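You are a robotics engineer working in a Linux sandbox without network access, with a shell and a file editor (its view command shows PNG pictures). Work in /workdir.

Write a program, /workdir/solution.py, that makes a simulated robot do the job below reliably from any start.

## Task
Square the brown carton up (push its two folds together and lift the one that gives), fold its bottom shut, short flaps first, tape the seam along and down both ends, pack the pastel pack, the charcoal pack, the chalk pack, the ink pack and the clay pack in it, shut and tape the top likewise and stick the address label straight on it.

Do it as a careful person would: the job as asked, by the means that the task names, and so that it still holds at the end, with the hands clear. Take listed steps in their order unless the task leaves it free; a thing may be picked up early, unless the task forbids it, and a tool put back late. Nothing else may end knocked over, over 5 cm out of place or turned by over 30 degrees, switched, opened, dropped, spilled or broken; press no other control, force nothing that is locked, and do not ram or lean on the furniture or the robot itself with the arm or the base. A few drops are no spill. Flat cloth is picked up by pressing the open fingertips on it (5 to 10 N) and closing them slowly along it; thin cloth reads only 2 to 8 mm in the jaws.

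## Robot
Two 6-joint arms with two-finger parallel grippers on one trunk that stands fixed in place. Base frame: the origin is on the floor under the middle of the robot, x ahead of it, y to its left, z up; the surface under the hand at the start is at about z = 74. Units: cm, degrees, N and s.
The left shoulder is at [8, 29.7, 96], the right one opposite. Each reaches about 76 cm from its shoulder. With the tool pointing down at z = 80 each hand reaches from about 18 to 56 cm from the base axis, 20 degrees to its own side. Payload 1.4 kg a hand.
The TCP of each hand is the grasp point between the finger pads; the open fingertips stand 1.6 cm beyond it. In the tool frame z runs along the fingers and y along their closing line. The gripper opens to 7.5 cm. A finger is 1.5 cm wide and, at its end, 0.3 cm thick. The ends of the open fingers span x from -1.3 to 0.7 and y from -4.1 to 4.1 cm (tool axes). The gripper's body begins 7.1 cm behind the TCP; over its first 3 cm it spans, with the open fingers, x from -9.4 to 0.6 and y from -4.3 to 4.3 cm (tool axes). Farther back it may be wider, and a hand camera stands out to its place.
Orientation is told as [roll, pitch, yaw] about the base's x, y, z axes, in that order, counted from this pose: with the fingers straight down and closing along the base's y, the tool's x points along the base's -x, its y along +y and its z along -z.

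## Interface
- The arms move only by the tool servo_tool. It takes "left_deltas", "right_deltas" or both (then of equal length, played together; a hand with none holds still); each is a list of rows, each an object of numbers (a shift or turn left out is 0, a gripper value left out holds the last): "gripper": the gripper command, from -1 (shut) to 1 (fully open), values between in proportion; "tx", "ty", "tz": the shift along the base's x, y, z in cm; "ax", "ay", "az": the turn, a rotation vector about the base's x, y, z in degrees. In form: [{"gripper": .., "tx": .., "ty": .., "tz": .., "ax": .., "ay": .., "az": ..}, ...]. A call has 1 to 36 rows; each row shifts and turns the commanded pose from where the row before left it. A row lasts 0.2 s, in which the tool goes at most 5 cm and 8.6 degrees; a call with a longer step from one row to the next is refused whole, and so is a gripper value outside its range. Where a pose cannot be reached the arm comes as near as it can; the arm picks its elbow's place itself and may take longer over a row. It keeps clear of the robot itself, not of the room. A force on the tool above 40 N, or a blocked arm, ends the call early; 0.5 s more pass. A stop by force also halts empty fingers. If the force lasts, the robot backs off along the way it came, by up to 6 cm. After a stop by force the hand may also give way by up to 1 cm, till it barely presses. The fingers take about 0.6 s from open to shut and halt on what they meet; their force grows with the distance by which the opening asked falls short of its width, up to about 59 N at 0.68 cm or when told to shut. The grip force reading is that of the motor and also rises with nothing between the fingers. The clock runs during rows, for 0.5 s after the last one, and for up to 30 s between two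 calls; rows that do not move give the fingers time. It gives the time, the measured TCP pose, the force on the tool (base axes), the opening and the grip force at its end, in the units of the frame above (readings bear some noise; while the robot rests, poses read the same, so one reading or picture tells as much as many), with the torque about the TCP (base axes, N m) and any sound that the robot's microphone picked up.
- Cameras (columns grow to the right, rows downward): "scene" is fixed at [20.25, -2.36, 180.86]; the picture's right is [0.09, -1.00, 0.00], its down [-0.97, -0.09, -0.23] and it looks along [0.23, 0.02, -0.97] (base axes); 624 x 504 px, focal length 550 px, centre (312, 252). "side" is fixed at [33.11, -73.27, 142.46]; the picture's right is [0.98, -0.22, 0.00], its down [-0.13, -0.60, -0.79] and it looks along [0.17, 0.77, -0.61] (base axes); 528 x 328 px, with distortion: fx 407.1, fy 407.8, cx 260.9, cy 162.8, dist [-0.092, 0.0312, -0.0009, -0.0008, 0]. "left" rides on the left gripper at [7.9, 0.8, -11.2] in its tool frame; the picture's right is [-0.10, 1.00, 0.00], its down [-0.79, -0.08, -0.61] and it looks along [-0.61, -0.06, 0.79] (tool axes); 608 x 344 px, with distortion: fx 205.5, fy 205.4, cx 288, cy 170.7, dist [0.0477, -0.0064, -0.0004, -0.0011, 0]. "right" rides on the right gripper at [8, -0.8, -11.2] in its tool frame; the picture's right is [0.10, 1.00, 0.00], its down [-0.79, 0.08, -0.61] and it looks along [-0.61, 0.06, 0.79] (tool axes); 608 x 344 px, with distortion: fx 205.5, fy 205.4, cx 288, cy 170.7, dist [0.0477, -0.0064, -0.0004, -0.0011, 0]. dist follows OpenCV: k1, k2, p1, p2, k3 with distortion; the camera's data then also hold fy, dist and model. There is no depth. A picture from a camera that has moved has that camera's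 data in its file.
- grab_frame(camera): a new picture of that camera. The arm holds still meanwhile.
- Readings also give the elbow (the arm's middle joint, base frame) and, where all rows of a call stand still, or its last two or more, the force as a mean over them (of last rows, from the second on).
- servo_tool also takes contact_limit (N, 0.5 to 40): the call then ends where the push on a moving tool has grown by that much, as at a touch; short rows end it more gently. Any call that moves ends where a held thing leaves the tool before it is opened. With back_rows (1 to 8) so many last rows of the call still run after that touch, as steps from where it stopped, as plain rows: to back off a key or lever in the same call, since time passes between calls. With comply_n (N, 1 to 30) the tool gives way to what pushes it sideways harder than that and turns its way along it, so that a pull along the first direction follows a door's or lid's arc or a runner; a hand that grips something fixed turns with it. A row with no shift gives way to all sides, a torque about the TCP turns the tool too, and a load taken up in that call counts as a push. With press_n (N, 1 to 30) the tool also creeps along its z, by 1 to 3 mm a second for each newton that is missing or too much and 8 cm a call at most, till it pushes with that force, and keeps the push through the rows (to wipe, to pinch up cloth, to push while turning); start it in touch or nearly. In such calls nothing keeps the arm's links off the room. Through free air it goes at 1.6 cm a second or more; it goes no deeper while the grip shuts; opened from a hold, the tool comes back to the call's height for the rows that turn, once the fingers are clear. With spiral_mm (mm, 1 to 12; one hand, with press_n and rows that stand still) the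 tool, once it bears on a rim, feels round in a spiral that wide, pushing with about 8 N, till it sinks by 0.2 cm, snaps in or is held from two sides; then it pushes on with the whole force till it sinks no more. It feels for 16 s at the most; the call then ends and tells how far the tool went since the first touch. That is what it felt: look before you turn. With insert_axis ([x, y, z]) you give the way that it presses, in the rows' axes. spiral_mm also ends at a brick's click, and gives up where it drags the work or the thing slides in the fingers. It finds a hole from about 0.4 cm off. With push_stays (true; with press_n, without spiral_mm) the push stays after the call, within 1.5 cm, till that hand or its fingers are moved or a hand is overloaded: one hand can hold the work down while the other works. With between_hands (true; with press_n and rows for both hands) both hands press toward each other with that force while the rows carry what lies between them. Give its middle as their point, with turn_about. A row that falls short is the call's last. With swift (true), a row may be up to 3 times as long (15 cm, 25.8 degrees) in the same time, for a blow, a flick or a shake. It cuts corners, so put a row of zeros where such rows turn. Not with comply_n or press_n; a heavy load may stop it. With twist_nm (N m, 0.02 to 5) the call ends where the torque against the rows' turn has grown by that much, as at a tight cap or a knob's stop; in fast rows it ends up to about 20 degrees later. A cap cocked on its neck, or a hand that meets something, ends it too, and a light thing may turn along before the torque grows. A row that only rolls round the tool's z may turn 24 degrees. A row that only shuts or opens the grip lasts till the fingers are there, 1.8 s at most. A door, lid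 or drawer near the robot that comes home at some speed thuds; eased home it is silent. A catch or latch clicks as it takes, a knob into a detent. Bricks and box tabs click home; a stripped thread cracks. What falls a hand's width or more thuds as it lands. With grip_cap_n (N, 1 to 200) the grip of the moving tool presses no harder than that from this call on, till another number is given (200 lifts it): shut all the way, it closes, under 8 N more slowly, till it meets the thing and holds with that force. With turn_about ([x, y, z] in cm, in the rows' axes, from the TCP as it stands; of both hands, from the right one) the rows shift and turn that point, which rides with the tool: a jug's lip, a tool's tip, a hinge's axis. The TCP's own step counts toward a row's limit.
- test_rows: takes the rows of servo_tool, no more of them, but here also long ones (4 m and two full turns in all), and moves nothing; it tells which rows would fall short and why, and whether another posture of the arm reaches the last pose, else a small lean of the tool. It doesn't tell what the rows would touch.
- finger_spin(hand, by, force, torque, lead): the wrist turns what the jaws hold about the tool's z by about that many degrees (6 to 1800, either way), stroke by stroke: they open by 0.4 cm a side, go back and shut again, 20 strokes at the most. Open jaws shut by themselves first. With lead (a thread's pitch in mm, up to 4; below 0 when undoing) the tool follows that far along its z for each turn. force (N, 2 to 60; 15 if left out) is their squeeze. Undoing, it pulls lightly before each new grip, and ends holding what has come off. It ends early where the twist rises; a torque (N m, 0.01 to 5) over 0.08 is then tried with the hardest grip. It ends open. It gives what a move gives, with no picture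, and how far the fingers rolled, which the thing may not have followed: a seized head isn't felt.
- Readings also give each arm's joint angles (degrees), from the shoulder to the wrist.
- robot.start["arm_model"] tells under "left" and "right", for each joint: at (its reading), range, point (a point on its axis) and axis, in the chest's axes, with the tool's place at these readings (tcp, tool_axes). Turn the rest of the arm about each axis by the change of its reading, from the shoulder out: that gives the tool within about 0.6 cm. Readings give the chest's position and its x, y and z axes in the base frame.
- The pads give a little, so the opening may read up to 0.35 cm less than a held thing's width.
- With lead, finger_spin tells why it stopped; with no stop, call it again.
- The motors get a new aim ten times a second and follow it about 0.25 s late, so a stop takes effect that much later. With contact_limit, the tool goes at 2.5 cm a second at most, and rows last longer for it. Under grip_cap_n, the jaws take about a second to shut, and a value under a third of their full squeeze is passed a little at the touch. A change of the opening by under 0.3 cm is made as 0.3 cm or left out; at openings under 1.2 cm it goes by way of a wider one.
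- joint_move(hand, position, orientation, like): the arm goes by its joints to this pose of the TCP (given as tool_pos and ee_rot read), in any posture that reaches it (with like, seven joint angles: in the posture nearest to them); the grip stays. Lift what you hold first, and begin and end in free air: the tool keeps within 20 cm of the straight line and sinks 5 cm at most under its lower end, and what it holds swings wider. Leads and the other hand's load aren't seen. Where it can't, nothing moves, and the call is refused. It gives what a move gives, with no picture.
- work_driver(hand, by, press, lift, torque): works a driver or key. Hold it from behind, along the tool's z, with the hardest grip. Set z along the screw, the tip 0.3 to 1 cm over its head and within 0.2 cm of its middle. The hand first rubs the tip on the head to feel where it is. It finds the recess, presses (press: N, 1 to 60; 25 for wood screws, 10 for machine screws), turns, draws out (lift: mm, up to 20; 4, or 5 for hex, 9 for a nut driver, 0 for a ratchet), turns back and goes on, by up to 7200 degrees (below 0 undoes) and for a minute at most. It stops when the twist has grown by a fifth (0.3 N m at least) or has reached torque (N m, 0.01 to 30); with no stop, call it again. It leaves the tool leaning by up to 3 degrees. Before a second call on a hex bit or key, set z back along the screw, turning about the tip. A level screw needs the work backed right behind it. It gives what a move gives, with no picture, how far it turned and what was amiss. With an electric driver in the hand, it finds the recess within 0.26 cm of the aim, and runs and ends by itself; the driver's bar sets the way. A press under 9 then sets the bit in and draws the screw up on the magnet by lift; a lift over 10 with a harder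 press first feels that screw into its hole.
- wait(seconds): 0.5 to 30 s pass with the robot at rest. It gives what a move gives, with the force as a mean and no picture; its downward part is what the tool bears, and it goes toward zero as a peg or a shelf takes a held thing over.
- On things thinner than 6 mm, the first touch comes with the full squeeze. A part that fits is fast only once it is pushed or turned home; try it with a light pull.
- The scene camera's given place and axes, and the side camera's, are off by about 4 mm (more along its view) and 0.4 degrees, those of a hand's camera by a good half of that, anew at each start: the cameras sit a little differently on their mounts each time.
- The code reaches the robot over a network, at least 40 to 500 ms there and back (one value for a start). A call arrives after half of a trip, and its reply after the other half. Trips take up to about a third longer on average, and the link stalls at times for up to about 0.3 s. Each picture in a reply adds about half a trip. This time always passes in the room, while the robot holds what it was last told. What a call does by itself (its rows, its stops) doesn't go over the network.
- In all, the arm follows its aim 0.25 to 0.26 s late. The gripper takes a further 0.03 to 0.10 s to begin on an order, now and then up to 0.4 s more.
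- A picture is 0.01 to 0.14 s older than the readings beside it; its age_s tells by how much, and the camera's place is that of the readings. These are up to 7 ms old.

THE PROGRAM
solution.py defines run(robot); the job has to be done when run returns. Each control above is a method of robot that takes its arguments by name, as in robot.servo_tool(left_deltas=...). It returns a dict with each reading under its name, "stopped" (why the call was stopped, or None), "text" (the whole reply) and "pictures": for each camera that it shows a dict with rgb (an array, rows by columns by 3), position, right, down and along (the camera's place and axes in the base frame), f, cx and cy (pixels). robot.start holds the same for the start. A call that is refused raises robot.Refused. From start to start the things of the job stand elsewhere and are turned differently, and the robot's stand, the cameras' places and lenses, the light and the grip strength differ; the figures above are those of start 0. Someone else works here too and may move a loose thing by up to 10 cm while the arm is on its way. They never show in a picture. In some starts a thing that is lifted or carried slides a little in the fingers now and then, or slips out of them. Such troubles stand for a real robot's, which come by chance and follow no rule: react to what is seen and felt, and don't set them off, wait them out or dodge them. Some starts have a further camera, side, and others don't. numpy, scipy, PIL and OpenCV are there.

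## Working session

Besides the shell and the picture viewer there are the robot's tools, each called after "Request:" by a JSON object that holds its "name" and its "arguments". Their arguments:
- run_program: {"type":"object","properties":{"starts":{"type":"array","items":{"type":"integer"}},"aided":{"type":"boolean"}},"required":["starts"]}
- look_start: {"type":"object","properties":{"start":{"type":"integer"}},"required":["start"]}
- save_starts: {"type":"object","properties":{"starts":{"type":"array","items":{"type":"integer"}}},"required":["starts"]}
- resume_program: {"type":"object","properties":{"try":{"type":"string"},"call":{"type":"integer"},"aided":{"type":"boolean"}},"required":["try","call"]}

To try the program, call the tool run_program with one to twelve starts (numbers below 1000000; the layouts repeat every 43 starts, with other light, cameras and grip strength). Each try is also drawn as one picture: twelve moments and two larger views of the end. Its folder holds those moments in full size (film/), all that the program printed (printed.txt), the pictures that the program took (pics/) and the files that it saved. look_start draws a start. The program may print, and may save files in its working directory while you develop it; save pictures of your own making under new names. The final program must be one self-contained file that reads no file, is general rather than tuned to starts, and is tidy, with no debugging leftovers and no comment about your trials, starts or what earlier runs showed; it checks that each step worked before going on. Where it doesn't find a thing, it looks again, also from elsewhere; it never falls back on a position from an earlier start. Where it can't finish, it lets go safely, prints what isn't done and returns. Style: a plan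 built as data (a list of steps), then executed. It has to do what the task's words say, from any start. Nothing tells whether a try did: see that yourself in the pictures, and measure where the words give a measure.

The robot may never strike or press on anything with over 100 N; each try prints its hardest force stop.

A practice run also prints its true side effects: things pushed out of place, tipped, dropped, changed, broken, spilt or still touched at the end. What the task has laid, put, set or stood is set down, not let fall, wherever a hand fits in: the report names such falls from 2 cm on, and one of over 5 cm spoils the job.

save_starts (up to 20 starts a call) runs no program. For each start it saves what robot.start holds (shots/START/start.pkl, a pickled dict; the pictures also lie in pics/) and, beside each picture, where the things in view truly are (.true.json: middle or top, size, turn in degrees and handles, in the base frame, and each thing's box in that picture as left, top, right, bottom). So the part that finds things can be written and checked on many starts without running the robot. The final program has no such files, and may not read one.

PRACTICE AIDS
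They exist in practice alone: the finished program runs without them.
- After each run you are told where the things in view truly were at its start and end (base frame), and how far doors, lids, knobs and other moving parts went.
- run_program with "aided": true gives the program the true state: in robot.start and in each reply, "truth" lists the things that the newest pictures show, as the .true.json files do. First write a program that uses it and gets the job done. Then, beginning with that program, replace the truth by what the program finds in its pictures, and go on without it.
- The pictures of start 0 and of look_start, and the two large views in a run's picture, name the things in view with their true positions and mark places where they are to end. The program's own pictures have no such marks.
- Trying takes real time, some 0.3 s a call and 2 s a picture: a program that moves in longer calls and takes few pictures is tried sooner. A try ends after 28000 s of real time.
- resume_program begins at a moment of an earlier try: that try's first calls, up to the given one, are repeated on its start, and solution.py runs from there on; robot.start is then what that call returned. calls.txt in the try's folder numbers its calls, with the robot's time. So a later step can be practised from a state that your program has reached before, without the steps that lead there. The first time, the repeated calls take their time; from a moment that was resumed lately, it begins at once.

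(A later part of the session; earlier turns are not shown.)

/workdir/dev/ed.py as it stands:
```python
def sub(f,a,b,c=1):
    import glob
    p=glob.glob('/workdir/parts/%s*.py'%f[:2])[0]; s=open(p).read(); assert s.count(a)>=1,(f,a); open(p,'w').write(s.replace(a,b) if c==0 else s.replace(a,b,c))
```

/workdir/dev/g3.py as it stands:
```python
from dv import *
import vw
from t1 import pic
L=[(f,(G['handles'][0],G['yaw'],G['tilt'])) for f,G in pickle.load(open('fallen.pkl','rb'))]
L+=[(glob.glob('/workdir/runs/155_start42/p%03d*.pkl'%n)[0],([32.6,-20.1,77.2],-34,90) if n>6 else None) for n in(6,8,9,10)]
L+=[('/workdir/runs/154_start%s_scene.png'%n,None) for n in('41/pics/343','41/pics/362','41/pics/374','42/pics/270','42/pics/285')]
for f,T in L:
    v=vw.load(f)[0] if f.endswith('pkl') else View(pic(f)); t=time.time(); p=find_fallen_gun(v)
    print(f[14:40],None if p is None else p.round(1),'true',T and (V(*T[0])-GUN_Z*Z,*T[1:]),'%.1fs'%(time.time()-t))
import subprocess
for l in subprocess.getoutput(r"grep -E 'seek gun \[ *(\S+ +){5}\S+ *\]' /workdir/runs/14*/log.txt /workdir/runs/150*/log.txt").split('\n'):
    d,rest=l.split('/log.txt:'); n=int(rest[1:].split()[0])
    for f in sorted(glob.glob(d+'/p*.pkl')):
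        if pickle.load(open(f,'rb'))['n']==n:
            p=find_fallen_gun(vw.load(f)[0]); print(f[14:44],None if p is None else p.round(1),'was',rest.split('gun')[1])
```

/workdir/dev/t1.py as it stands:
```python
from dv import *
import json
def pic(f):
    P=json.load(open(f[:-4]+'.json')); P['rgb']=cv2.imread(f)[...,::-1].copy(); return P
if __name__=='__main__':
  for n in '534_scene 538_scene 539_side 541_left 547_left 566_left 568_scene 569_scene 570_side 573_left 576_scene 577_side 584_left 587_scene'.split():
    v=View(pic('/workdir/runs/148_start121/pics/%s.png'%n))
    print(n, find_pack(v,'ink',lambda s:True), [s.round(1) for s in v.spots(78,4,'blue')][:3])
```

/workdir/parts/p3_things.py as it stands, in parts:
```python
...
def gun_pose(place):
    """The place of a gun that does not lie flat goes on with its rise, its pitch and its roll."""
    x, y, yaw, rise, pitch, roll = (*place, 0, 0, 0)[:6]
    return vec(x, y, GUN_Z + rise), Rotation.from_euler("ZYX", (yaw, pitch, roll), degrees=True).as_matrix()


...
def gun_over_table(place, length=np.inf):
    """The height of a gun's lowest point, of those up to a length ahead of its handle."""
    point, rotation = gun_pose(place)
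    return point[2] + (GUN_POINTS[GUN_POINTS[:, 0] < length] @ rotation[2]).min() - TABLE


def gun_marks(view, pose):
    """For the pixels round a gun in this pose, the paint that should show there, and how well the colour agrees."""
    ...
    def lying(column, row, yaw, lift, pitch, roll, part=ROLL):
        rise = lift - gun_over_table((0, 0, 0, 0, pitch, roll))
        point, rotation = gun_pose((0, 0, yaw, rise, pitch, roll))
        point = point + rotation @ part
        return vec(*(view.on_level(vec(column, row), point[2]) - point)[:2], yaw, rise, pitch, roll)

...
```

```bash
cd /workdir/dev; export OMP_NUM_THREADS=1; sed -n 195,232p ../parts/p3_things.py; sed -n 1,235p ../parts/p7_tape.py
```

```text
        (red, count), (roll, _) = view.share(gun_handle(place)[:1], "red"), view.share(gun_roll(place), "red", "orange", "brown")
        if red > 0.7 and roll > 0.7 and count > 0.4 * view.outline(gun_handle(place)[:1]).sum() > 0:
            return place
    return None


def find_fallen_gun(view):
    """The place of a tape gun that may lie anywhere, and any way up. It cannot balance on its roll, with its rear in the air."""
    def lying(column, row, yaw, lift, pitch, roll, part=ROLL):
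        rise = lift - gun_over_table((0, 0, 0, 0, pitch, roll))
        point, rotation = gun_pose((0, 0, yaw, rise, pitch, roll))
        point = point + rotation @ part
        return vec(*(view.on_level(vec(column, row), point[2]) - point)[:2], yaw, rise, pitch, roll)

    def cost(values, worst=-2):
        place, lift = lying(*values), values[3]
        return max(40 * lift, -150 * lift) + 15 * gun_over_table(place, 8) - np.maximum(gun_marks(view, gun_pose(place))[1], worst).sum()

    def starts(pitch, roll):
        for pixel, part, yaw in product(pixels, (0 * ROLL, ROLL + Y), range(0, 360, 15)):
            point, rotation = gun_pose(lying(*pixel, yaw, 0, pitch, roll, part))
            yield (*view.project(point + rotation @ ROLL), yaw, 0, pitch, roll)

    def agrees(values):
        paints, marks = gun_marks(view, gun_pose(lying(*values)))
        return all(np.sum(paints == paint) > 150 and np.mean(marks[paints == paint] > 0) > least
                   for paint, least in ((GRIP, 0.72), (TAPE, 0.55)))

    steps, attitudes = (5, 5, 6, 1.5, 10, 20), ((-28, -90), (5, -90), (0, 0), (-7, 90), (-4, 180))
    pixels = [view.project(patch.mean(0)) for patch in view.patches(GUN_Z, 5, "red") if middle(patch)[1] < 12][:3]
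    fits = [descend(cost, [descend(partial(cost, worst=-0.2), starts(*each), steps)], steps) for each in attitudes if pixels]
    best = min(filter(agrees, fits), key=cost, default=None)
    place = None if best is None else lying(*best)
    lies_flat = place is not None and gun_pose(place)[1][2, 2] > cos(14) and place[3] < 1.5
    return find_gun(view, place) if lies_flat else place


def find_label(view, z=LABEL_Z, near=None, least=0.75):


# ---------------------------------------------------------------- the tape gun; a grasp is the hand's pose in the gun's axes

def handle_grasp(side, along, deep, pitch, spin):
    """A grasp from a side of the handle, given as an angle round it from its top."""
    return compose((0 * Z, turn(X, side)), (vec(along, 0, -deep), turn(Y, pitch) @ turn(Z, spin) @ DOWN))


def grasp_side(grasp):
    _, y, z = grasp[1][:, 2]
    return round(heading(vec(-z, y)) / 90) % 4 * 90


PLAIN, REVERSED = handle_grasp(0, 1.5, 0.8, 0, 0), handle_grasp(0, 5, 0.8, -25, 180)
# For a grasp from each side, the pitch and roll with which the gun is let go: it comes to lie flat, or from upside down to stand on edge.
LAID = {0: (0, 0), 90: (0, -18), 180: (-6, -96), 270: (0, 18)}
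CLEARING = -28  # how far to the side the table is free, between the carton and the cloth
CLOTH_FOLDS = 5  # how far they stand above the cloth's bulk
HANGING = -0.8  # how far across the roller commonly is from where the joints put it
LEG_CONTRAST, SEAM_CONTRAST = 0.14, 0.07
GUN_BALLS = np.array([(*ROLL, 5.5), (23.3, -3, 1.3, 1.8), (23.3, -3, -1.3, 1.8), (19.5, 0, 0, 2.7)]
                     + [(x, 0, 0, 1.5) for x in (-5, -2, 1, 4)])


def gun_grip(place, grasp, up=0):
    return shifted(compose(gun_pose(place), grasp), up * Z)


def drawn_off(pose, by):
    """The pose moved upwards as far as that is square to its closing line."""
    closing = pose[1][:, 1]
    return shifted(pose, by * unit(Z - closing[2] * closing))


def in_hand(grasp, points):
    return (points - grasp[0]) @ grasp[1]


def carrying(pose, grasp, weight=4.5, force=0 * Z):
    """The aim that makes up for the gun's weight and pushes its roller with a force."""
    loads = ((GUN_WEIGHT_AT, weight * Z), (ROLLER, force))
    q = sum(inverse("right", *pushing("right", pose, in_hand(grasp, spot), load))[0] for spot, load in loads) - inverse("right", *pose)[0]
    return forward("right", np.clip(q, JOINT_LOW + 1, JOINT_HIGH - 1))[:2]


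def gun_room(job, place, grasp):
    return job.room("right", [drawn_off(gun_grip(place, grasp), by) for by in (0, 8)], 6, ("table", "gun"))


def suits(job, place, grasp):
    joints, gap = gun_room(job, place, grasp)
    return len(place) == 3 and joints > 0 and gap > (0.5 if job.failures else -1)


def pinches_cloth(job, pose):
    """Whether fingers that shut at a pose may take the cloth along, while the gun's roll lies free of it."""
    cloth, (point, rotation) = job.solids["cloth"], gun_pose(job.places["gun"])
    tips, roll = pose[0] + (TIP + np.array([4 * Y, -4 * Y])) @ pose[1].T, at_height(point + rotation @ ROLL, GUN_Z)
    return block_distance(cloth, tips).min() < 1.2 and block_distance(cloth, roll) > 2


def choose_grasp(job, wary):
    """The grasp for the gun as it lies, if there is one; a wary one keeps off the cloth."""
    def cost(way):
        side, along, deep, pitch, spin = way
        return abs(wrap(side)) / 40 + abs(along - 3) / 3 + 4 * (along > 2 and not spin) - 2.5 * deep + abs(pitch) / 30

    def strain(way):
        pose = gun_grip(place, handle_grasp(*way))
        joints, gap = job.room("right", [drawn_off(pose, by) for by in (0, 3, 7)], 7, ("gun handle", "cloth"))
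        gap = min(gap, job.room("right", [pose], 5, ("gun handle", "cloth"))[1])
        if joints < 1 or gap < -0.7 or wary and pinches_cloth(job, pose):
            return np.inf
        return 0.3 * max(0, 12 - joints) + 4 * max(0, -gap) + 3 * abs(pose[1][2, 1])

    place = job.find("gun")
    for grasp in (PLAIN, REVERSED):
        if suits(job, place, grasp):
            return grasp
    sides = [side for side in LAID if (gun_pose(place)[1] @ turn(X, side))[2, 2] > 0.25]
    way = cheapest(product(sides, (0, 1.5, 3.5), (0.8, 0.3, -0.3), range(-60, 61, 15), (0, 180)), cost, strain)
    return way and handle_grasp(*way)


def drag_gun(job):
    """Draws a gun whose handle the hand cannot get at towards the open, with the fingertips on its roll."""
    def poses(lean):
        return [placing(TIP, point, leaning(*lean)) for point in (top + 4 * Z, top, top + way)]

    def mark(lean):
        joints, gap = job.room("right", poses(lean), 0, ("gun",))
        return min(joints / 4, 2) + min(gap, 2) - lean[1] / 20

    point, rotation = gun_pose(job.places["gun"])
    top = point + rotation @ ROLL + 2.8 / max(abs(rotation[2, 2]), 0.53) * Z
    way = vec(job.work[0], CLEARING, top[2]) - top
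    way *= min(1, 11 / norm(way))
    over, down, end = poses(max(product(range(-90, 91, 15), range(0, 43, 7), (-100, -50, 0, 50, 100)), key=mark))
    job.travel("right", over, width=0, hold=1)
    job.line("right", down, pushing("right", down, TIP, -9 * Z), pushing("right", end, TIP, 4 * unit(way) - 9 * Z), speed=1, hold=2)
    dbg(job, "dragged", top, job.pose("right")[0] - end[0], end[1][:, 2])
    job.line("right", job.pose("right"), shifted(job.pose("right"), 6 * Z), speed=1.5)
    job.note("gun", job.places["gun"] + np.r_[way, 0, 0, 0][:len(job.places["gun"])])


def take_gun(job, grasp):
    for _ in range(3):
        known = job.places["gun"]
        job.travel("right", drawn_off(gun_grip(known, grasp), 6), width=6 if len(known) == 3 else 7, hold=2)
        for camera in ("right", "scene") if len(known) == 3 else ():
            if (place := find_gun(job.view(camera), known)) is not None:
                dbg(job, "seek", "gun", place)
                job.note("gun", place)
                break
        if norm(job.places["gun"][:2] - known[:2]) < 2.5:
            break
    pose = gun_grip(job.places["gun"], grasp)
    if margin("right", drawn_off(pose, 4), pose) < 0:
        pose = pose[0], gun_grip(known, grasp)[1]
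    over = drawn_off(pose, 4)
    job.line("right", over, hold=1)
    job.settle("right", over[0], 0.3, 1)
    job.shift("right", pose[0] - over[0], speed=1.5, hold=1)
    job.settle("right", pose[0], 0.25)
    job.grip("right", 0, grip_cap_n=200)
    dbg(job, "gun taken", job.width("right"), grasp[0], grasp[1][:, 2], grasp[1][:, 0], job.pose("right")[0] - pose[0], "truth")
    job.lost.add("gun")
    if not 1.7 < job.width("right") < 3.9:
        raise Failed("the fingers missed the gun's handle")
    job.forget("gun")
    job.places.setdefault("gun home", job.places["gun"][:3])
    job.grasp = grasp
    job.hold("right", "gun", np.c_[in_hand(grasp, GUN_BALLS[:, :3]), GUN_BALLS[:, 3]])
    job.line("right", *[carrying(shifted(pose, up * Z), grasp) for up in (2.5, 7)], speed=1.5)
    dbg(job, "lifted", "gun")


def put_gun(job, place):
    job.travel("right", carrying(gun_grip(place, job.grasp, 7), job.grasp))
    job.line("right", carrying(gun_grip(place, job.grasp, 2.5), job.grasp), speed=1.5)
    job.line("right", gun_grip(place, job.grasp, 0.2), speed=0.6, hold=1)
    dbg(job, "gun down", vec(*place), job.pose("right")[0] - gun_grip(place, job.grasp)[0])
    job.grip("right", 6)
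    job.hold("right", None)
    job.note("gun", place)
    job.line("right", drawn_off(gun_grip(place, job.grasp), 7))


def choose_gun_place(job):
    """A place beside the work where the gun lies turned so far that the hand can take it either way round."""
    def cost(place):
        centres = on(place, GUN_BALLS[:, :3], GUN_Z)
        gap = min((block_distance(job.solids[name], centres) - GUN_BALLS[:, 3]).min() for name in ("cloth", "feeder"))
        gap = min(gap, (norm(centres[:, :2] - job.work) - GUN_BALLS[:, 3]).min() - 16, centres[0, 0] - job.front - 4, place[0] - job.front,
                  *[(block_distance(solid, centres) - GUN_BALLS[:, 3]).min() - 2.5 for solid in in_the_way])
        return 0.1 * norm((place - job.places["gun"][:3]) * (1, 1, 0.3)) + 3 * max(0, 3 - gap)

    def strain(place):
        rooms = [gun_room(job, place, grasp) for grasp in (PLAIN, REVERSED)]
        return sum(0.5 * max(0, 14 - joints) + 3 * max(0, 1.5 - gap) for joints, gap in rooms)

    flat = choose_flat_place(job, "gun")
    in_the_way = (job.solids["carton"], standing(flat, (37.5, 25, 1.2)), standing(flat, (41, 14, 6)),
                  block(lying_spot(job) - 6 * Y, (12.5, 12, 16)))
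    return cheapest([vec(x, y, yaw) for x in range(20, 54, 2) for y in range(-52, -24, 2) for yaw in range(25, 95, 7)], cost, strain)


def choose_lay_place(job):
    """Where the gun in the hand can be let go: at its rest, or else on the way there."""
    def cost(place):
        centres = on(place, np.vstack([GUN_BALLS[:, :3], GUN_BALLS[:, :3] * (1, -1, 1)]), GUN_Z)
        gap = min((block_distance(solid, centres) - np.tile(GUN_BALLS[:, 3], 2)).min()
                  for name, solid in job.solids.items() if name != "table")
        gap = min(gap, centres[:, 0].min() - job.front - 2)
        reach = norm(place[:2] - arm_base("right")[:2])
        return 0.2 * abs(centres[:, 1] - CLEARING).max() + 2 * max(0, 3 - gap) + max(0, abs(reach - 35) - 9)

    def strain(place):
        pose = gun_grip(place, job.grasp)
        joints, gap = job.room("right", [pose, drawn_off(pose, 7), carrying(shifted(pose, 7 * Z), job.grasp)], 6, ("table",))
        centres, radii = arm_balls("right", inverse("right", *stacked([pose, drawn_off(pose, 7)]))[0], hand_balls(3))
        gap = min(gap, (block_distance(job.solids["cloth"], centres - CLOTH_FOLDS * Z) - radii).min())
        lowest = (centres[..., 2] - radii).min()
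        return 0.5 * max(0, 10 - joints) + 30 * (joints < 1) + 3 * max(0, 1.5 - gap) + 5 * max(0, TABLE + 0.5 - lowest)

    rest, attitude = job.places["gun rest"], LAID[grasp_side(job.grasp)]
    if not any(attitude) and gun_room(job, rest, job.grasp)[0] > 0:
        return rest
    rise = -gun_over_table((0, 0, 0, 0, *attitude))
    spots = product(range(24, 57, 4), range(-50, -17, 4), range(0, 360, 15))
    return cheapest([vec(*spot, rise, *attitude) for spot in spots], cost, strain)


def rest_gun(job):
    """Lays the gun at its rest. One that has fallen is taken as it lies and laid down better, as often as that takes."""
    for tried in range(7):
        if not job.held["right"] and (grasp := choose_grasp(job, wary=tried < 2 and job.failures < 3)):
            take_gun(job, grasp)
        if job.held["right"]:
            put_gun(job, choose_lay_place(job))
        else:
            drag_gun(job)
        if job.places["gun"] is job.places["gun rest"]:
            return
        job.park("right")
    raise Failed("the gun does not come to lie flat")


def fetch_gun(job, grasp):
    if not suits(job, job.find("gun"), grasp):
        rest_gun(job)
    take_gun(job, grasp)


def turn_gun(job):
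    """Lays the gun so that the hand can take it the way that taping needs."""
    job.places["gun rest"] = choose_gun_place(job)
    rest_gun(job)


def return_gun(job):
    home = job.places["gun home"]
    fetch_gun(job, PLAIN)
    put_gun(job, home)
    job.park("right")
    place = job.find("gun")
    if len(place) > 3 or norm(place[:2] - home[:2]) > 3 or abs(wrap(place[2] - home[2])) > 15:
        raise Failed("the gun is not back at its place")


def seam_pose(job, up, s=7.8):
    along = axes(job.places["carton"])[0]
    return placing(FACE, at_height(job.places["carton"], job.crease + LID + up) + s * along, frame(-sin(40) * along - cos(40) * Z, along))
```

```bash
cd /workdir/dev; export OMP_NUM_THREADS=1; cp ../parts/p3_things.py /tmp/p3_before.py; cat > e.py <<'E'
from ed import sub
sub('p3','''        place, lift = lying(*values), values[3]
        return max(40 * lift, -150 * lift) + 15 * gun_over_table(place, 8) - np.maximum(gun_marks(view, gun_pose(place))[1], worst).sum()
''','''        place, lift = lying(*values), values[3]
        unlikely = max(40 * lift, -150 * lift) + 15 * min(gun_over_table(place, 8), 3)
        return unlikely - np.maximum(gun_marks(view, gun_pose(place))[1], worst).sum()
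''')
sub('p3','(-7, 90), (-4, 180))','(-7, 90), (-4, 180), (20, 180))')
sub('p3','It cannot balance on its roll, with its rear in the air.','Only a prop keeps its rear in the air.')
E
python3 e.py; time python3 g3.py 2>&1 | cut -c1-190
```

```text
145_start81/p007_d0_scene. [ 30.2 -27.1 345.3  -0.3  -0.3 179.3] true (array([ 30.1, -27.4,  -0.8]), -13.0, 176) 2.7s
142_start45/p006_d0_scene. None true (array([ 11.9, -50.4,  -1.1]), 2.0, 174) 0.0s
147_start49/p015_d0_scene. None true (array([ 35.4, -32.5,  10.4]), 38.0, 90) 0.0s
147_start49/p018_d0_scene. None true (array([ 27.1, -36.4,   0.3]), 35.0, 90) 0.0s
155_start42/p002__scene.pk [ 50.5 -42.5 156.6  -0.8  -4.7 181.4] true (array([ 50.9, -42.4,  -0.8]), 157.0, 176) 2.8s
155_start42/p007_s13_scene [ 24.4 -29.7  29.8  -0.5  -1.7 178.7] true (array([ 24.7, -29.9,  -1. ]), 32.0, 175) 3.2s
141_start45/p026_d1_scene. [ 58.8 -20.9 139.2  10.9  27.6 -93.4] true (array([ 61.7, -22. ,   6. ]), 144.0, 90) 2.6s
144_start110/p016_d0_scene None true (array([ 27.7, -50.9,   0.3]), -72.0, 90) 0.0s
155_start42/p006_s13_scene [ 47.7 -40.1 132.4   0.    0.2 181.9] true None 2.7s
155_start42/p008_s13_scene [ 33.  -18.9 322.4   0.8 -25.9 -92.7] true (array([ 32.6, -20.1,   0.3]), -34, 90) 2.8s
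155_start42/p009_s13_scene [ 33.  -18.9 322.4   0.9 -26.  -93.1] true (array([ 32.6, -20.1,   0.3]), -34, 90) 2.8s
155_start42/p010_s13_scene [ 32.9 -18.9 322.4   0.8 -25.9 -93. ] true (array([ 32.6, -20.1,   0.3]), -34, 90) 2.8s
154_start41/pics/343_scene [  42.   -47.1  144.4   -0.2   -1.3 -177.7] true None 2.9s
154_start41/pics/362_scene [ 28.3 -36.   17.4   0.6 -23.6 -91.2] true None 3.0s
154_start41/pics/374_scene [ 28.7 -35.9  17.4   0.6 -24.2 -90.8] true None 3.0s
154_start42/pics/270_scene [ 48.6 -18.4 235.5   0.9 -23.9 -78.3] true None 2.7s
154_start42/pics/285_scene [ 46.1 -21.3 232.8] true None 3.1s
141_start43/p016_d0_scene.pkl [ 85.4 -40.7 161.3   0.4 -21.6 -87.3] was  [ 85.3 -40.7 161.8   0.6 -21.6 -85. ] 
141_start43/p017_d0_scene.pkl [ 85.1 -40.6 160.6   0.5 -22.7 -89.1] was  [ 85.2 -40.7 161.5   0.5 -22.1 -85.9] 
141_start44/p017_d0_scene.pkl [ 49.3 -43.6 100.3   0.7 -18.5 -89.6] was  [ 48.7 -43.  102.1   2.6 -24.3 -95.6] 
141_start44/p018_d0_right.pkl [ 49.  -43.4 101.2   0.6 -20.6 -93.7] was  [ 49.  -43.5 100.6   0.6 -19.5 -92.7] true [ 49.1 -43.8   1.1] 100.0 tilt 90
141_start44/p029_d1_scene.pkl [ 75.7 -12.9 189.3  -0.3  -0.5 179.4] was  [ 75.7 -12.9 189.6   0.9   3.5 180.8] 
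141_start44/p032_d1_scene.pkl [ 79.5 -13.1 185.   -0.4  -1.3 175.5] was  [ 79.7 -13.1 185.3   0.2   1.4 178.8] 
141_start45/p022_d1_scene.pkl [ 61.  -21.9 142.3   6.    3.9 268. ] was  [ 61.1 -22.  142.3   6.    2.8 -93.3] 
141_start45/p023_d1_right.pkl [ 61.1 -21.  133.8   4.9   9.1  58.1] was  [ 61.  -21.3 144.1   5.6   0.1 -98.8] true [ 61.4 -22.4   6. ] 142.0 tilt 90
141_start45/p024_d1_scene.pkl [ 58.4 -20.4 139.5  11.5  31.2 -94.1] was  [ 61.3 -21.5 144.    6.2   4.  -92.6] 
141_start45/p026_d1_scene.pkl [ 58.8 -20.9 139.2  10.9  27.6 -93.4] was  [ 61.2 -21.6 143.8   6.2   4.3 -92.6] true [ 61.7 -22.    6. ] 144.0 tilt 90
142_start45/p004_d0_scene.pkl [ 53.9 -40.4 154.4  -0.7  -3.9 182.6] was  [ 54.3 -40.5 155.   -1.3  -2.7 181.5] 
142_start45/p005_d0_right.pkl [ 53.8 -40.1 153.5  -1.1  -3.9 179.3] was  [ 53.7 -40.1 153.7  -1.3  -5.2 181.2] true [ 54.2 -40.7  -0.8] 155.0 tilt 176
144_start110/p008_d0_scene.pkl [ 53.2 -40.2 120.1  -0.4  -1.2 179.5] was  [ 53.1 -40.1 120.3  -0.2  -1.3 179. ] 
144_start110/p009_d0_scene.pkl [ 48.6 -35.  160.5  -0.3  -1.7 182.6] was  [ 48.7 -34.6 162.4   0.9   2.6 183.8] 
144_start110/p010_d0_scene.pkl [ 56.8 -38.6 137.   -0.8  -4.9 181.7] was  [ 57.  -38.8 137.5  -0.4  -2.4 182.1] 
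144_start110/p013_d0_scene.pkl [ 56.9 -39.  138.9  -0.9  -4.  180.1] was  [ 57.2 -39.1 139.7  -0.4  -1.5 181.7] 
144_start110/p015_d0_scene.pkl [ 57.2 -39.3 139.8  -0.1   0.3 180.3] was  [ 57.3 -39.1 140.4   1.    3.5 180.2] true [ 57.6 -40.1  -0.8] 140.0 tilt 176
144_start110/p020_d0_right.pkl [ 27.3 -50.2 286.7   0.9 -26.3 -93.9] was  [ 27.3 -50.2 286.6   0.4 -20.1 -95.4] 
144_start110/p021_d0_right.pkl [ 27.  -51.7 286.1   0.6  -3.1  88.8] was  [ 26.9 -51.1 286.5   1.3  -1.7  89.1] true [ 27.7 -50.9   0.3] -72.0 tilt 90
145_start81/p004_d0_scene.pkl [ 65.2 -30.8 154.2   0.6 -20.8 -79.8] was  [ 65.1 -30.8 152.3   0.4 -22.1 -83.2] 
145_start81/p005_d0_scene.pkl [ 42.5 -39.9  88.2  -0.    0.6 180.1] was  [ 42.7 -40.5  87.5  -0.9   1.  179.8] 
145_start81/p006_d0_right.pkl [ 42.7 -40.5  88.2  -0.6  -0.5 182.4] was  [ 42.7 -40.5  88.1  -0.6  -0.1 182.8] true [ 42.5 -40.    0. ] 89.0 tilt 180
145_start81/p007_d0_scene.pkl [ 30.2 -27.1 345.3  -0.3  -0.3 179.3] was  [ 30.1 -27.  345.   -0.    0.7 177.5] true [ 30.1 -27.4  -0.8] -13.0 tilt 176
145_start81/p008_d0_right.pkl None was  [ 31.5 -27.7 346.3  -2.   -4.3 178.6] true [ 30.1 -27.   -0.8] -13.0 tilt 174
145_start81/p009_d0_scene.pkl [ 39.6 -31.7  34.9   0.6 -23.5 -91.1] was  [ 39.6 -31.7  34.2   0.4 -22.7 -90.7] 
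145_start81/p010_d0_right.pkl [ 41.  -31.6  32.5   1.2 -25.9 -92.6] was  [ 41.  -31.6  32.7   1.  -26.  258. ] true [ 39.4 -31.9   0.3] 33.0 tilt 90
145_start81/p011_d0_scene.pkl [ 39.3 -31.2  32.9   0.6 -23.6 -91.3] was  [ 39.3 -31.1  33.4   0.7 -24.4 -93.6] 
145_start81/p012_d0_right.pkl [ 41.4 -30.8  31.4   0.8 -25.2 257. ] was  [ 41.8 -30.5  30.7   1.4 -19.8 256.2] true [ 39.2 -31.5   0.3] 31.0 tilt 90
145_start81/p013_d0_right.pkl [ 39.7 -31.6  31.5   0.4 -21.2 -91.7] was  [  42.4  -30.2   27.7    1.8   -4.9 -111.8] true [ 39.2 -31.5   0.3] 31.0 tilt 90
146_start51/p019_d0_scene.pkl [ 36.3 -28.5  44.9   9.5  19.6 -81.4] was  [ 36.3 -28.5  45.1   9.6  20.1 -81.6] 
146_start51/p020_d0_scene.pkl [ 36.6 -28.7  46.3   9.5  19.8 -82.1] was  [ 37.3 -27.6  44.6  11.3  29.4 -83. ] 
146_start94/p134_s25_scene.pkl [ 23.3 -52.8  58.7   2.1   6.   -6.4] was  [ 23.  -52.5  57.4   3.    8.5  -8.9] true [ 22.9 -53.7   0. ] 60.0 tilt 0
146_start94/p135_s25_scene.pkl [ 23.2 -52.7  58.1   2.    5.4  -8.4] was  [ 23.1 -52.4  57.6   2.7   6.5  -9.6] true [ 22.9 -53.7   0. ] 60.0 tilt 0
146_start97/p198_s25_scene.pkl [ 30.2 -34.2 100.5   2.7 -48.6  82.8] was  [ 30.  -33.4 100.3   3.7 -47.3  83.6] 
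146_start97/p199_s25_scene.pkl [ 31.2 -36.7 108.6   1.6 -33.5  99.6] was  [ 29.8 -33.4  99.7   2.8 -57.   88.7] 
147_start49/p017_d0_side.pkl [ 37.4 -29.9  34.9   7.5   9.5 -78.7] was  [ 37.2 -30.6  35.5   9.2  11.2 -78.5] true [ 35.4 -32.5  10.4] 38.0 tilt 90
147_start49/p020_d0_side.pkl [ 28.2 -35.7  34.5   1.  -25.8 -79.5] was  [ 28.3 -35.6  35.6   1.2 -22.1 -80.7] true [ 27.1 -36.4   0.3] 35.0 tilt 90
147_start49/p023_d0_side.pkl [ 31.  -36.7  19.3] was  [ 30.8 -37.5  20.7   2.2   4.6   5.3] true [ 30.  -37.3   0. ] 19.0 tilt 0
147_start51/p019_d0_scene.pkl [ 27.6 -21.7 168.1   5.3  14.9 195.6] was  [ 28.3 -20.4 173.4   7.8  22.7 200.4] 
147_start51/p020_d0_scene.pkl [ 27.7 -21.8 168.1   5.2  14.9 194.3] was  [ 28.4 -20.8 172.4   7.1  20.6 199.2] 
147_start51/p021_d0_scene.pkl [  27.8  -22.   170.8    4.8   14.5 -167.9] was  [ 28.7 -19.9 175.5   8.8  24.5 199.8] 
real	3m2.093s
user	3m0.743s
sys	0m1.019s
```

```bash
cd /workdir/dev; export OMP_NUM_THREADS=1; cat > e.py <<'E'
from ed import sub
sub('p3','15 * min(gun_over_table(place, 8), 3)','15 * gun_over_table(place, 8)')
E
python3 e.py; cd ..; cp dev/fell.py solution.py
```

```text
(no output)
```

Request:
{"name": "resume_program", "arguments": {"try": "154_start42", "call": 227, "aided": true}}

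```text
start 42: the program ran to its end; ended at 610 s after 82 calls; force stops 1, the hardest at 40 N; side effects: none; picture: runs/156_start42/film.png
truly, at the start (base frame, cm): brown carton middle [40.5, 5.5, 74.2], turned -90.0 degrees; pastel pack middle [36.3, 25.0, 75.2], turned -20.0 degrees; brown carton inside top [36.0, 5.5, 81.8], turned -90.0 degrees; charcoal pack middle [56.8, 38.9, 75.1], turned -94.0 degrees; chalk pack middle [56.0, 21.2, 75.4], turned 121.0 degrees; ink pack middle [50.0, 30.9, 76.0], turned 44.0 degrees; clay pack middle [58.3, 11.4, 75.2], turned 160.0 degrees; address label middle [64.5, -21.0, 81.5], turned -90.0 degrees; brown carton back bottom flap middle [31.6, -9.5, 75.1], turned to 0.0 degrees (shut 90.0, open 0.0); brown carton front bottom flap middle [31.6, 5.5, 74.2], turned to 0.0 degrees (shut 90.0, open 0.0); brown carton back wall middle [40.5, -9.5, 75.1], turned to 178.0 degrees (shut 90.0, open 0.0); brown carton left bottom flap middle [32.0, 9.0, 74.8], turned to 0.0 degrees (shut 90.0, open 0.0); brown carton left wall middle [40.5, 9.0, 74.8], turned to 2.0 degrees (shut 90.0, open 0.0); brown carton back top flap middle [49.4, -9.5, 75.1], turned to 0.0 degrees (shut 90.0, open 0.0); brown carton left top flap middle [49.0, 9.0, 74.8], turned to 0.0 degrees (shut 90.0, open 0.0); brown carton front top flap middle [49.4, 5.5, 74.2], turned to 0.0 degrees (shut 90.0, open 0.0)
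truly, at the end (base frame, cm): brown carton middle [44.3, 10.0, 86.6], turned 151.0 degrees; pastel pack middle [36.3, 25.0, 75.2], turned -20.0 degrees; brown carton inside top [40.6, 3.3, 91.1], turned 151.0 degrees; charcoal pack middle [56.8, 38.9, 75.1], turned -94.0 degrees; chalk pack middle [56.2, 21.4, 75.4], turned 122.0 degrees; ink pack middle [50.0, 30.9, 76.0], turned 44.0 degrees; clay pack middle [58.3, 11.4, 75.2], turned 160.0 degrees; address label middle [64.5, -21.0, 81.5], turned -90.0 degrees; red tape gun middle [36.0, -35.6, 76.9], turned 47.0 degrees; yellow t-shirt middle [48.0, -52.9, 77.1], its own corners (two of the hem, then the upper outer ends) [[48.9, -64.6, 74.2], [51.5, -50.9, 74.1], [43.4, -51.8, 74.1], [50.9, -56.9, 76.3]], the middle of its top edge [46.9, -61.0, 77.7], 21% lying open; brown carton right wall middle [30.5, 8.9, 86.6], turned to 87.5 degrees (shut 90.0, open 0.0); brown carton right bottom flap middle [33.8, 6.9, 91.1], turned to 93.0 degrees (shut 90.0, open 0.0); brown carton right top flap middle [30.5, 8.9, 78.2], turned to -0.0 degrees (shut 90.0, open 0.0); brown carton back bottom flap middle [37.8, -0.4, 94.0], turned to 53.3 degrees (shut 90.0, open 0.0); brown carton back wall middle [36.3, -3.1, 86.6], turned to 92.5 degrees (shut 90.0, open 0.0); brown carton front bottom flap middle [42.8, 7.4, 94.0], turned to 53.2 degrees (shut 90.0, open 0.0)
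truly, parts that move: brown carton back bottom flap turns from 90 (shut) to 0 (open) degrees: 0 at the start, 0 to 53.3 on the way, 53.3 at the end; brown carton front bottom flap turns from 90 (shut) to 0 (open) degrees: 0 at the start, 0 to 53.3 on the way, 53.2 at the end; brown carton back wall turns from 90 (shut) to 0 (open) degrees: 178 at the start, 92.1 to 178 on the way, 92.5 at the end; brown carton left bottom flap turns from 90 (shut) to 0 (open) degrees: 0 at the start, 0 to 92 on the way, 92 at the end; brown carton left wall turns from 90 (shut) to 0 (open) degrees: 2 at the start, 2 to 87.9 on the way, 87.5 at the end; brown carton back top flap turns from 90 (shut) to 0 (open) degrees: 0 at the start, 0 to 1.5 on the way, 1.1 at the end; brown carton left top flap turns from 90 (shut) to 0 (open) degrees: 0 at the start, 0 to 0.2 on the way, 0.2 at the end; brown carton front top flap turns from 90 (shut) to 0 (open) degrees: 0 at the start, 0 to 0 on the way, 0 at the end
```

```bash
cd /workdir; cut -c1-220 runs/156_start42/log.txt | head -70; grep -n -i "stop" runs/156_start42/calls.txt | head
```

```text
[1 t415] seek flat [40.6 -1.9 89.8] err None
[1 t415] seek label [ 64.5 -21.   -0.4] err None
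[1 t415] seek gun [ 33.  -31.4   1.5] err None
[1 t415] seek pastel [36.6 25.  70.2] err None
[1 t415] seek charcoal [56.8 39.2 -3.9] err None
[1 t415] seek chalk [ 56.3  21.3 211.2] err None
[1 t415] seek ink [ 50.3  31.1 133.5] err None
[1 t415] seek clay [ 58.6  11.5 248.8] err None
errors [-0.65  0.42  0.25  1.42 -2.12 -3.09  0.88 -0.26  0.28] 0.8823529411764706 cloth [ 48.37 -47.2   76.  ] [8.53 4.61 3.  ] front 22.68501284154846
[2 t415] seek carton [ 40.5   1.8 156.   88.5] err [-0.1  0.2 -1. ] shear 90 bb53 fb53 rb93
SHIRT None
===== 13 lay the gun down
[5 t415] seek gun [ 50.5 -42.5 156.3  -0.8  -4.9 181.6] true [ 50.9 -42.4  -0.8] 157.0 tilt 176
[5 t415] rejoin right [0. 0. 0.] [0. 0. 0.] 
[8 t438] dragged [ 39.7 -34.9  80. ] [-0.1  0.4 -0.3] [ 0.  0. -1.] 
[11 t443] seek gun [ 47.6 -39.9 133.    0.5   1.6 183.1] 
[18 t456] gun taken 2.2 [3.5 0.  0.8] [0. 0. 1.] [ 1.  0. -0.] [-0.1  0.  -0.3] 
[19 t458] lifted 
   route right [19] clearance [-0.2  1.6  3.1  3.   4.   4.2  4.5  4.5  4.   3.5  2.9]
[22 t469] gun down [ 48.  -26.  225.    3.8  -6.  -96. ] [-0.2 -0.2  0.2] 
[26 t480] seek gun [ 36.6 -33.9 242.6  10.9  26.8 -76.1] true [ 37.3 -31.4  13.9] -109.0 tilt 90
[31 t493] gun taken 5.0 [ 3.5  0.8 -0. ] [ 0.  1. -0.] [ 1. -0. -0.] [0.1 0.5 0.2] 
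TROUBLE [31] Failed rest_gun:199 > take_gun:130
Could not lay the gun down: the fingers missed the gun's handle
[35 t499] rejoin right [ 0.2 -0.1 -0.7] [-0.5 -0.2 -0.1] 
===== 13 lay the gun down
[38 t504] seek gun [ 40.2 -37.  187.5   2.6 -46.7 -72.5] true [ 38.2 -32.2  13.9] -114.0 tilt 90
   !! [39] stopped in row 17 (right hand): the force on the tool passed its limit at 40 N (the readings are from after th
[39]  l t512.5 p[10.  10.3 98.9] e[-0.1  0.1 -0. ] r[ 0.  0. -0.] m11 F[-0.9  0.   0.9] w7.49
[39]  r t512.5 p[ 38.6 -36.2  87.1] e[ 27.6  10.8 -11.9] r[-2. 23. 96.] m9 F[ 0.6 -0.1  0.8] w6.86
TROUBLE [39] Failed rest_gun:199 > take_gun:110 > travel:360
Could not lay the gun down: the move was stopped: stopped in row 17 (right hand): the force on the tool passed its limit at 40 N (the readings are from after the stop); the commanded pose is now the measured one
[43 t518] rejoin right [ 0.1 -0.5 -1.3] [-0.6  0.5 -0.3] 
===== 13 lay the gun down
[46 t522] seek gun [ 43.5 -19.5 247.9   0.6 -19.5 -84.9] true [ 43.8 -19.4   0.3] -114.0 tilt 90
[53 t538] gun taken 3.4 [ 3.5  0.8 -0. ] [-0.3  1.  -0. ] [ 1.   0.3 -0. ] [-0.2 -0.  -0.3] 
[54 t540] lifted 
[57 t548] gun down [ 48.  -22.  225.    1.8   0.  -18. ] [-0.4 -0.3  0. ] 
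   route right [59] clearance [-0.6  0.7  3.2  4.7  4.8  4.7  4.6  4.5  4.5  4.5  4.1]
[61 t557] seek gun [ 49.3 -42.6 167.9   1.9 -15.2 -77. ] true [ 46.2 -37.   13.9] -162.0 tilt 90
[63 t572] dragged [ 36.3 -40.4  85. ] [ 0.4  1.5 -1.4] [ 0.  0. -1.] 
[66 t576] seek gun [  46.7  -20.4 -131.2] err [-0.3  0.   0.8]
[68 t586] seek gun [  46.7  -20.3 -131.1] err [-0.3  0.1  0.9]
[74 t593] gun taken 2.2 [ 5.   0.  -0.8] [ 0.4  0.  -0.9] [ 0.9 -0.   0.4] [-0.3  0.4 -0.2] 
[75 t595] lifted 
   route right [75] clearance [1.1 1.8 2.4 3.1 3.5 3.8 4.  4.2 3.3 2.3 1.5]
[78 t606] gun down [ 30. -44.  39.] [-0.7 -0.2 -0.3] 
CHECKPOINT 13 call 80 t 609.4
SHIRT {'name': 'yellow t-shirt', 'centre': [48.0, -52.9, 77.1], 'corners': [[39.6, -47.5, 75.1], [49.3, -64.9, 75.1], [60.3, -58.2, 74.2], [48.8, -43.0, 74.6]], 'top_z': 84.5, 'own_corners': [[48.9, -64.6, 74.2], [51.5, 
```

Request:
{"name": "resume_program", "arguments": {"try": "154_start41", "call": 310, "aided": true}}

```text
start 41: the program ran to its end; ended at 723 s after 82 calls; force stops 0; side effects: none; picture: runs/157_start41/film.png
truly, at the start (base frame, cm): brown carton middle [44.5, 4.0, 74.2], turned -104.0 degrees; pastel pack middle [30.4, 23.1, 75.2], turned -98.0 degrees; brown carton inside top [40.2, 5.1, 81.8], turned -104.0 degrees; charcoal pack middle [32.6, 34.3, 75.1], turned 43.0 degrees; chalk pack middle [58.8, 20.6, 75.4], turned -138.0 degrees; ink pack middle [46.2, 23.2, 76.0], turned 6.0 degrees; clay pack middle [62.3, 1.9, 75.2], turned 87.0 degrees; address label middle [75.5, -19.0, 81.5], turned -94.0 degrees; brown carton back bottom flap middle [32.2, -8.3, 75.1], turned to 0.0 degrees (shut 90.0, open 0.0); brown carton back wall middle [40.8, -10.5, 75.1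], turned to 178.0 degrees (shut 90.0, open 0.0); brown carton left bottom flap middle [37.2, 9.5, 74.8], turned to 0.0 degrees (shut 90.0, open 0.0); brown carton front bottom flap middle [35.9, 6.2, 74.2], turned to 0.0 degrees (shut 90.0, open 0.0); brown carton back top flap middle [49.5, -12.7, 75.1], turned to 0.0 degrees (shut 90.0, open 0.0); brown carton left wall middle [45.4, 7.4, 74.8], turned to 2.0 degrees (shut 90.0, open 0.0); brown carton front top flap middle [53.2, 1.8, 74.2], turned to 0.0 degrees (shut 90.0, open 0.0); brown carton left top flap middle [53.6, 5.3, 74.8], turned to 0.0 degrees (shut 90.0, open 0.0)
truly, at the end (base frame, cm): brown carton middle [48.2, 9.1, 86.6], turned 159.0 degrees; pastel pack middle [30.4, 23.1, 75.2], turned -98.0 degrees; brown carton inside top [45.4, 2.0, 91.1], turned 159.0 degrees; charcoal pack middle [32.6, 34.3, 75.1], turned 43.0 degrees; chalk pack middle [58.8, 20.6, 75.4], turned -138.0 degrees; ink pack middle [46.2, 23.2, 76.0], turned 6.0 degrees; clay pack middle [66.5, 12.9, 75.2], turned 89.0 degrees; address label middle [75.5, -19.0, 81.5], turned -94.0 degrees; red tape gun middle [30.3, -43.0, 76.9], turned 38.0 degrees; yellow t-shirt middle [48.1, -53.4, 76.7], its own corners (two of the hem, then the upper outer ends) [[48.9, -64.7, 74.2], [51.6, -50.6, 74.1], [43.0, -51.9, 74.1], [51.3, -57.4, 76.1]], the middle of its top edge [47.4, -61.5, 77.9], 21% lying open; brown carton right wall middle [34.7, 6.1, 86.6], turned to 87.5 degrees (shut 90.0, open 0.0); brown carton right bottom flap middle [38.1, 4.6, 90.8], turned to 97.9 degrees (shut 90.0, open 0.0); brown carton right top flap middle [34.7, 6.1, 78.2], turned to 0.0 degrees (shut 90.0, open 0.0); brown carton back bottom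 flap middle [43.4, -1.4, 91.7], turned to 90.4 degrees (shut 90.0, open 0.0); brown carton front bottom flap middle [46.8, 5.6, 91.7], turned to 90.5 degrees (shut 90.0, open 0.0); brown carton back wall middle [42.1, -5.0, 86.6], turned to 92.5 degrees (shut 90.0, open 0.0)
truly, parts that move: brown carton back bottom flap turns from 90 (shut) to 0 (open) degrees: 0 at the start, -2.1 to 90.5 on the way, 90.4 at the end; brown carton back wall turns from 90 (shut) to 0 (open) degrees: 178 at the start, 45 to 178 on the way, 92.5 at the end; brown carton left bottom flap turns from 90 (shut) to 0 (open) degrees: 0 at the start, 0 to 168.1 on the way, 98.6 at the end; brown carton front bottom flap turns from 90 (shut) to 0 (open) degrees: 0 at the start, -14.2 to 90.6 on the way, 90.5 at the end; brown carton back top flap turns from 90 (shut) to 0 (open) degrees: 0 at the start, -2.6 to 3.2 on the way, 1 at the end; brown carton left wall turns from 90 (shut) to 0 (open) degrees: 2 at the start, 2 to 135 on the way, 87.5 at the end; brown carton front top flap turns from 90 (shut) to 0 (open) degrees: 0 at the start, -1.9 to 3.8 on the way, 1.2 at the end; brown carton left top flap turns from 90 (shut) to 0 (open) degrees: 0 at the start, 0 to 0.2 on the way, 0.2 at the end
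```

```bash
cd /workdir; cut -c1-220 runs/157_start41/log.txt | sed -n 9,70p; ls runs/156_start42/ runs/156_start42/pics | head -70; cat dev/around.py
```

```text
errors [-0.79  0.28 -0.21  0.39 -2.67  0.47 -0.37 -0.35  0.27] 0.861003861003861 cloth [ 48.91 -50.58  76.  ] [9.29 8.44 3.  ] front 22.44808680025778
[2 t540] seek carton [ 44.7   2.3 157.7  88.8] err [-0.4  0.3 -1.3] shear 90 bb90 fb90 rb98
SHIRT None
===== 13 lay the gun down
[5 t540] seek gun [  42.   -47.1  144.4   -0.2   -1.3 -177.7] true [ 42.8 -47.4   0.2] 146.0 tilt 179
[5 t540] rejoin right [0. 0. 0.] [0. 0. 0.] 
[8 t565] dragged [ 32.9 -37.4  79.7] [0.7 0.1 0.2] [ 0.  0. -1.] 
[11 t570] seek gun [ 43.  -42.9 113.3  -0.2  -0.8 181.9] true [ 43.6 -43.3   0. ] 114.0 tilt 180
[18 t583] gun taken 2.2 [3.5 0.  0.8] [0. 0. 1.] [ 1.  0. -0.] [ 0.   0.  -0.3] 
[19 t585] lifted 
   route right [19] clearance [-1.1  1.8  2.6  4.2  4.2  3.4  3.9  3.7  3.4  1.9  1.2]
[22 t595] gun down [ 48.  -22.  225.    3.8  -6.  -96. ] [-0.2 -0.2  0.2] 
[26 t607] seek gun [ 35.3 -31.9 232.1  10.1  23.1 -79.2] true [ 36.8 -29.1  13.9] -113.0 tilt 90
[33 t621] gun taken 5.0 [ 3.5  0.8 -0. ] [ 0.  1. -0.] [ 1. -0. -0.] [ 0.7 -0.   0.9] 
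TROUBLE [33] Failed rest_gun:199 > take_gun:130
Could not lay the gun down: the fingers missed the gun's handle
[37 t628] rejoin right [ 0.2  0.  -0.5] [-0.3 -0.6 -0.6] 
===== 13 lay the gun down
[40 t633] seek gun [ 38.7 -32.  221.8  10.9  26.6 -70.6] true [ 40.  -30.   13.9] -126.0 tilt 90
[45 t645] gun taken 4.6 [ 3.5  0.8 -0. ] [ 0.  1. -0.] [ 1. -0. -0.] [ 0.3  0.6 -0. ] 
TROUBLE [45] Failed rest_gun:199 > take_gun:130
Could not lay the gun down: the fingers missed the gun's handle
[49 t650] rejoin right [-0.   0.  -0.8] [ 0.  -0.  -0.2] 
===== 13 lay the gun down
[52 t655] seek gun [ 54.7 -26.5 209.2   0.7 -23.7 -86.3] true [ 55.6 -26.9   0.3] -149.0 tilt 90
[58 t671] gun taken 3.4 [ 1.5  0.8 -0. ] [-0.5  0.9 -0. ] [ 0.9  0.5 -0. ] [ 0.1 -0.1 -0.3] 
[59 t673] lifted 
[62 t681] gun down [ 48.  -26.  210.    1.8   0.  -18. ] [-0.2 -0.1  0.2] 
[66 t690] seek gun [  49.3  -25.1 -150.1] err [-0.7  0.5  0.9]
[68 t701] seek gun [  49.5  -25.5 -150.6] err [-0.5  0.1  0.4]
[74 t708] gun taken 2.2 [ 3.5  0.  -0.8] [ 0.  0. -1.] [ 1. -0.  0.] [-0.1 -0.  -0.3] 
[75 t710] lifted 
   route right [75] clearance [0.8 2.1 3.2 3.8 3.9 4.  4.2 3.8 2.9 1.9 0.7]
[78 t719] gun down [ 24. -50.  39.] [-0.4 -0.4  0.3] 
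CHECKPOINT 13 call 80 t 722.4
SHIRT {'name': 'yellow t-shirt', 'centre': [48.1, -53.4, 76.7], 'corners': [[39.4, -48.0, 75.0], [44.3, -63.4, 75.4], [60.7, -58.1, 74.2], [48.5, -42.9, 74.1]], 'top_z': 83.0, 'own_corners': [[48.9, -64.7, 74.2], [51.6, 
runs/156_start42/:
calls.txt
ck_13.pkl
film
film.png
log.txt
p001__right.pkl
p001__right.png
p002__scene.pkl
p002__scene.png
p003__scene.pkl
p003__scene.png
p004__right.pkl
p004__right.png
p005_s13_scene.pkl
p005_s13_scene.png
p006_s13_scene.pkl
p006_s13_scene.png
p007_s13_scene.pkl
p007_s13_scene.png
p008_s13_scene.pkl
p008_s13_scene.png
p009_s13_scene.pkl
p009_s13_scene.png
p010_s13_scene.pkl
p010_s13_scene.png
p011_s13_scene.pkl
p011_s13_scene.png
p012_s13_right.pkl
p012_s13_right.png
p013_s13_scene.pkl
p013_s13_scene.png
p014_s13_right.pkl
p014_s13_right.png
pics
printed.txt
solution.py

runs/156_start42/pics:
267_right.json
267_right.png
268_scene.json
268_scene.png
269_scene.json
269_scene.png
270_right.json
270_right.png
271_scene.json
271_scene.png
277_scene.json
277_scene.png
293_scene.json
293_scene.png
305_scene.json
305_scene.png
313_scene.json
313_scene.png
329_scene.json
329_scene.png
334_scene.json
334_scene.png
336_right.json
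336_right.png
350_scene.json
350_scene.png
351_right.json
351_right.png
"""around.py out cols x y z radius files: scene crops round a point"""
import sys,cv2,numpy as np,json
out,cols=sys.argv[1],int(sys.argv[2]); x,y,zz,R=map(float,sys.argv[3:7]); ims=[]
for f in sys.argv[7:]:
    im=cv2.imread(f); J=json.load(open(f[:-4]+'.json')); d=np.array([x,y,zz])-J['position']; z=d@J['along']; u=int(J['cx']+J['f']*(d@J['right'])/z); v=int(J['cy']+J['f']*(d@J['down'])/z); r=int(R*J['f']/z)
    im=cv2.copyMakeBorder(im,400,400,400,400,0)[v+400-r:v+400+r,u+400-r:u+400+r]; im=cv2.resize(im,(290,290),interpolation=cv2.INTER_CUBIC)
    cv2.putText(im,f.split('/')[1].split('_')[1]+' '+f.split('/')[-1][:-4],(3,12),0,0.4,(0,255,255),1); ims.append(im)
while len(ims)%cols: ims.append(0*ims[0])
cv2.imwrite(out,np.vstack([np.hstack(ims[i:i+cols]) for i in range(0,len(ims),cols)]))
```

```bash
cd /workdir; python3 dev/around.py v/m.png 5 42 -32 80 24 runs/156_start42/pics/{277,293,305,313,329}_scene.png $(ls runs/157_start41/pics/*_scene.png | sed -n 4,8p)
```

```text
(no output)
```

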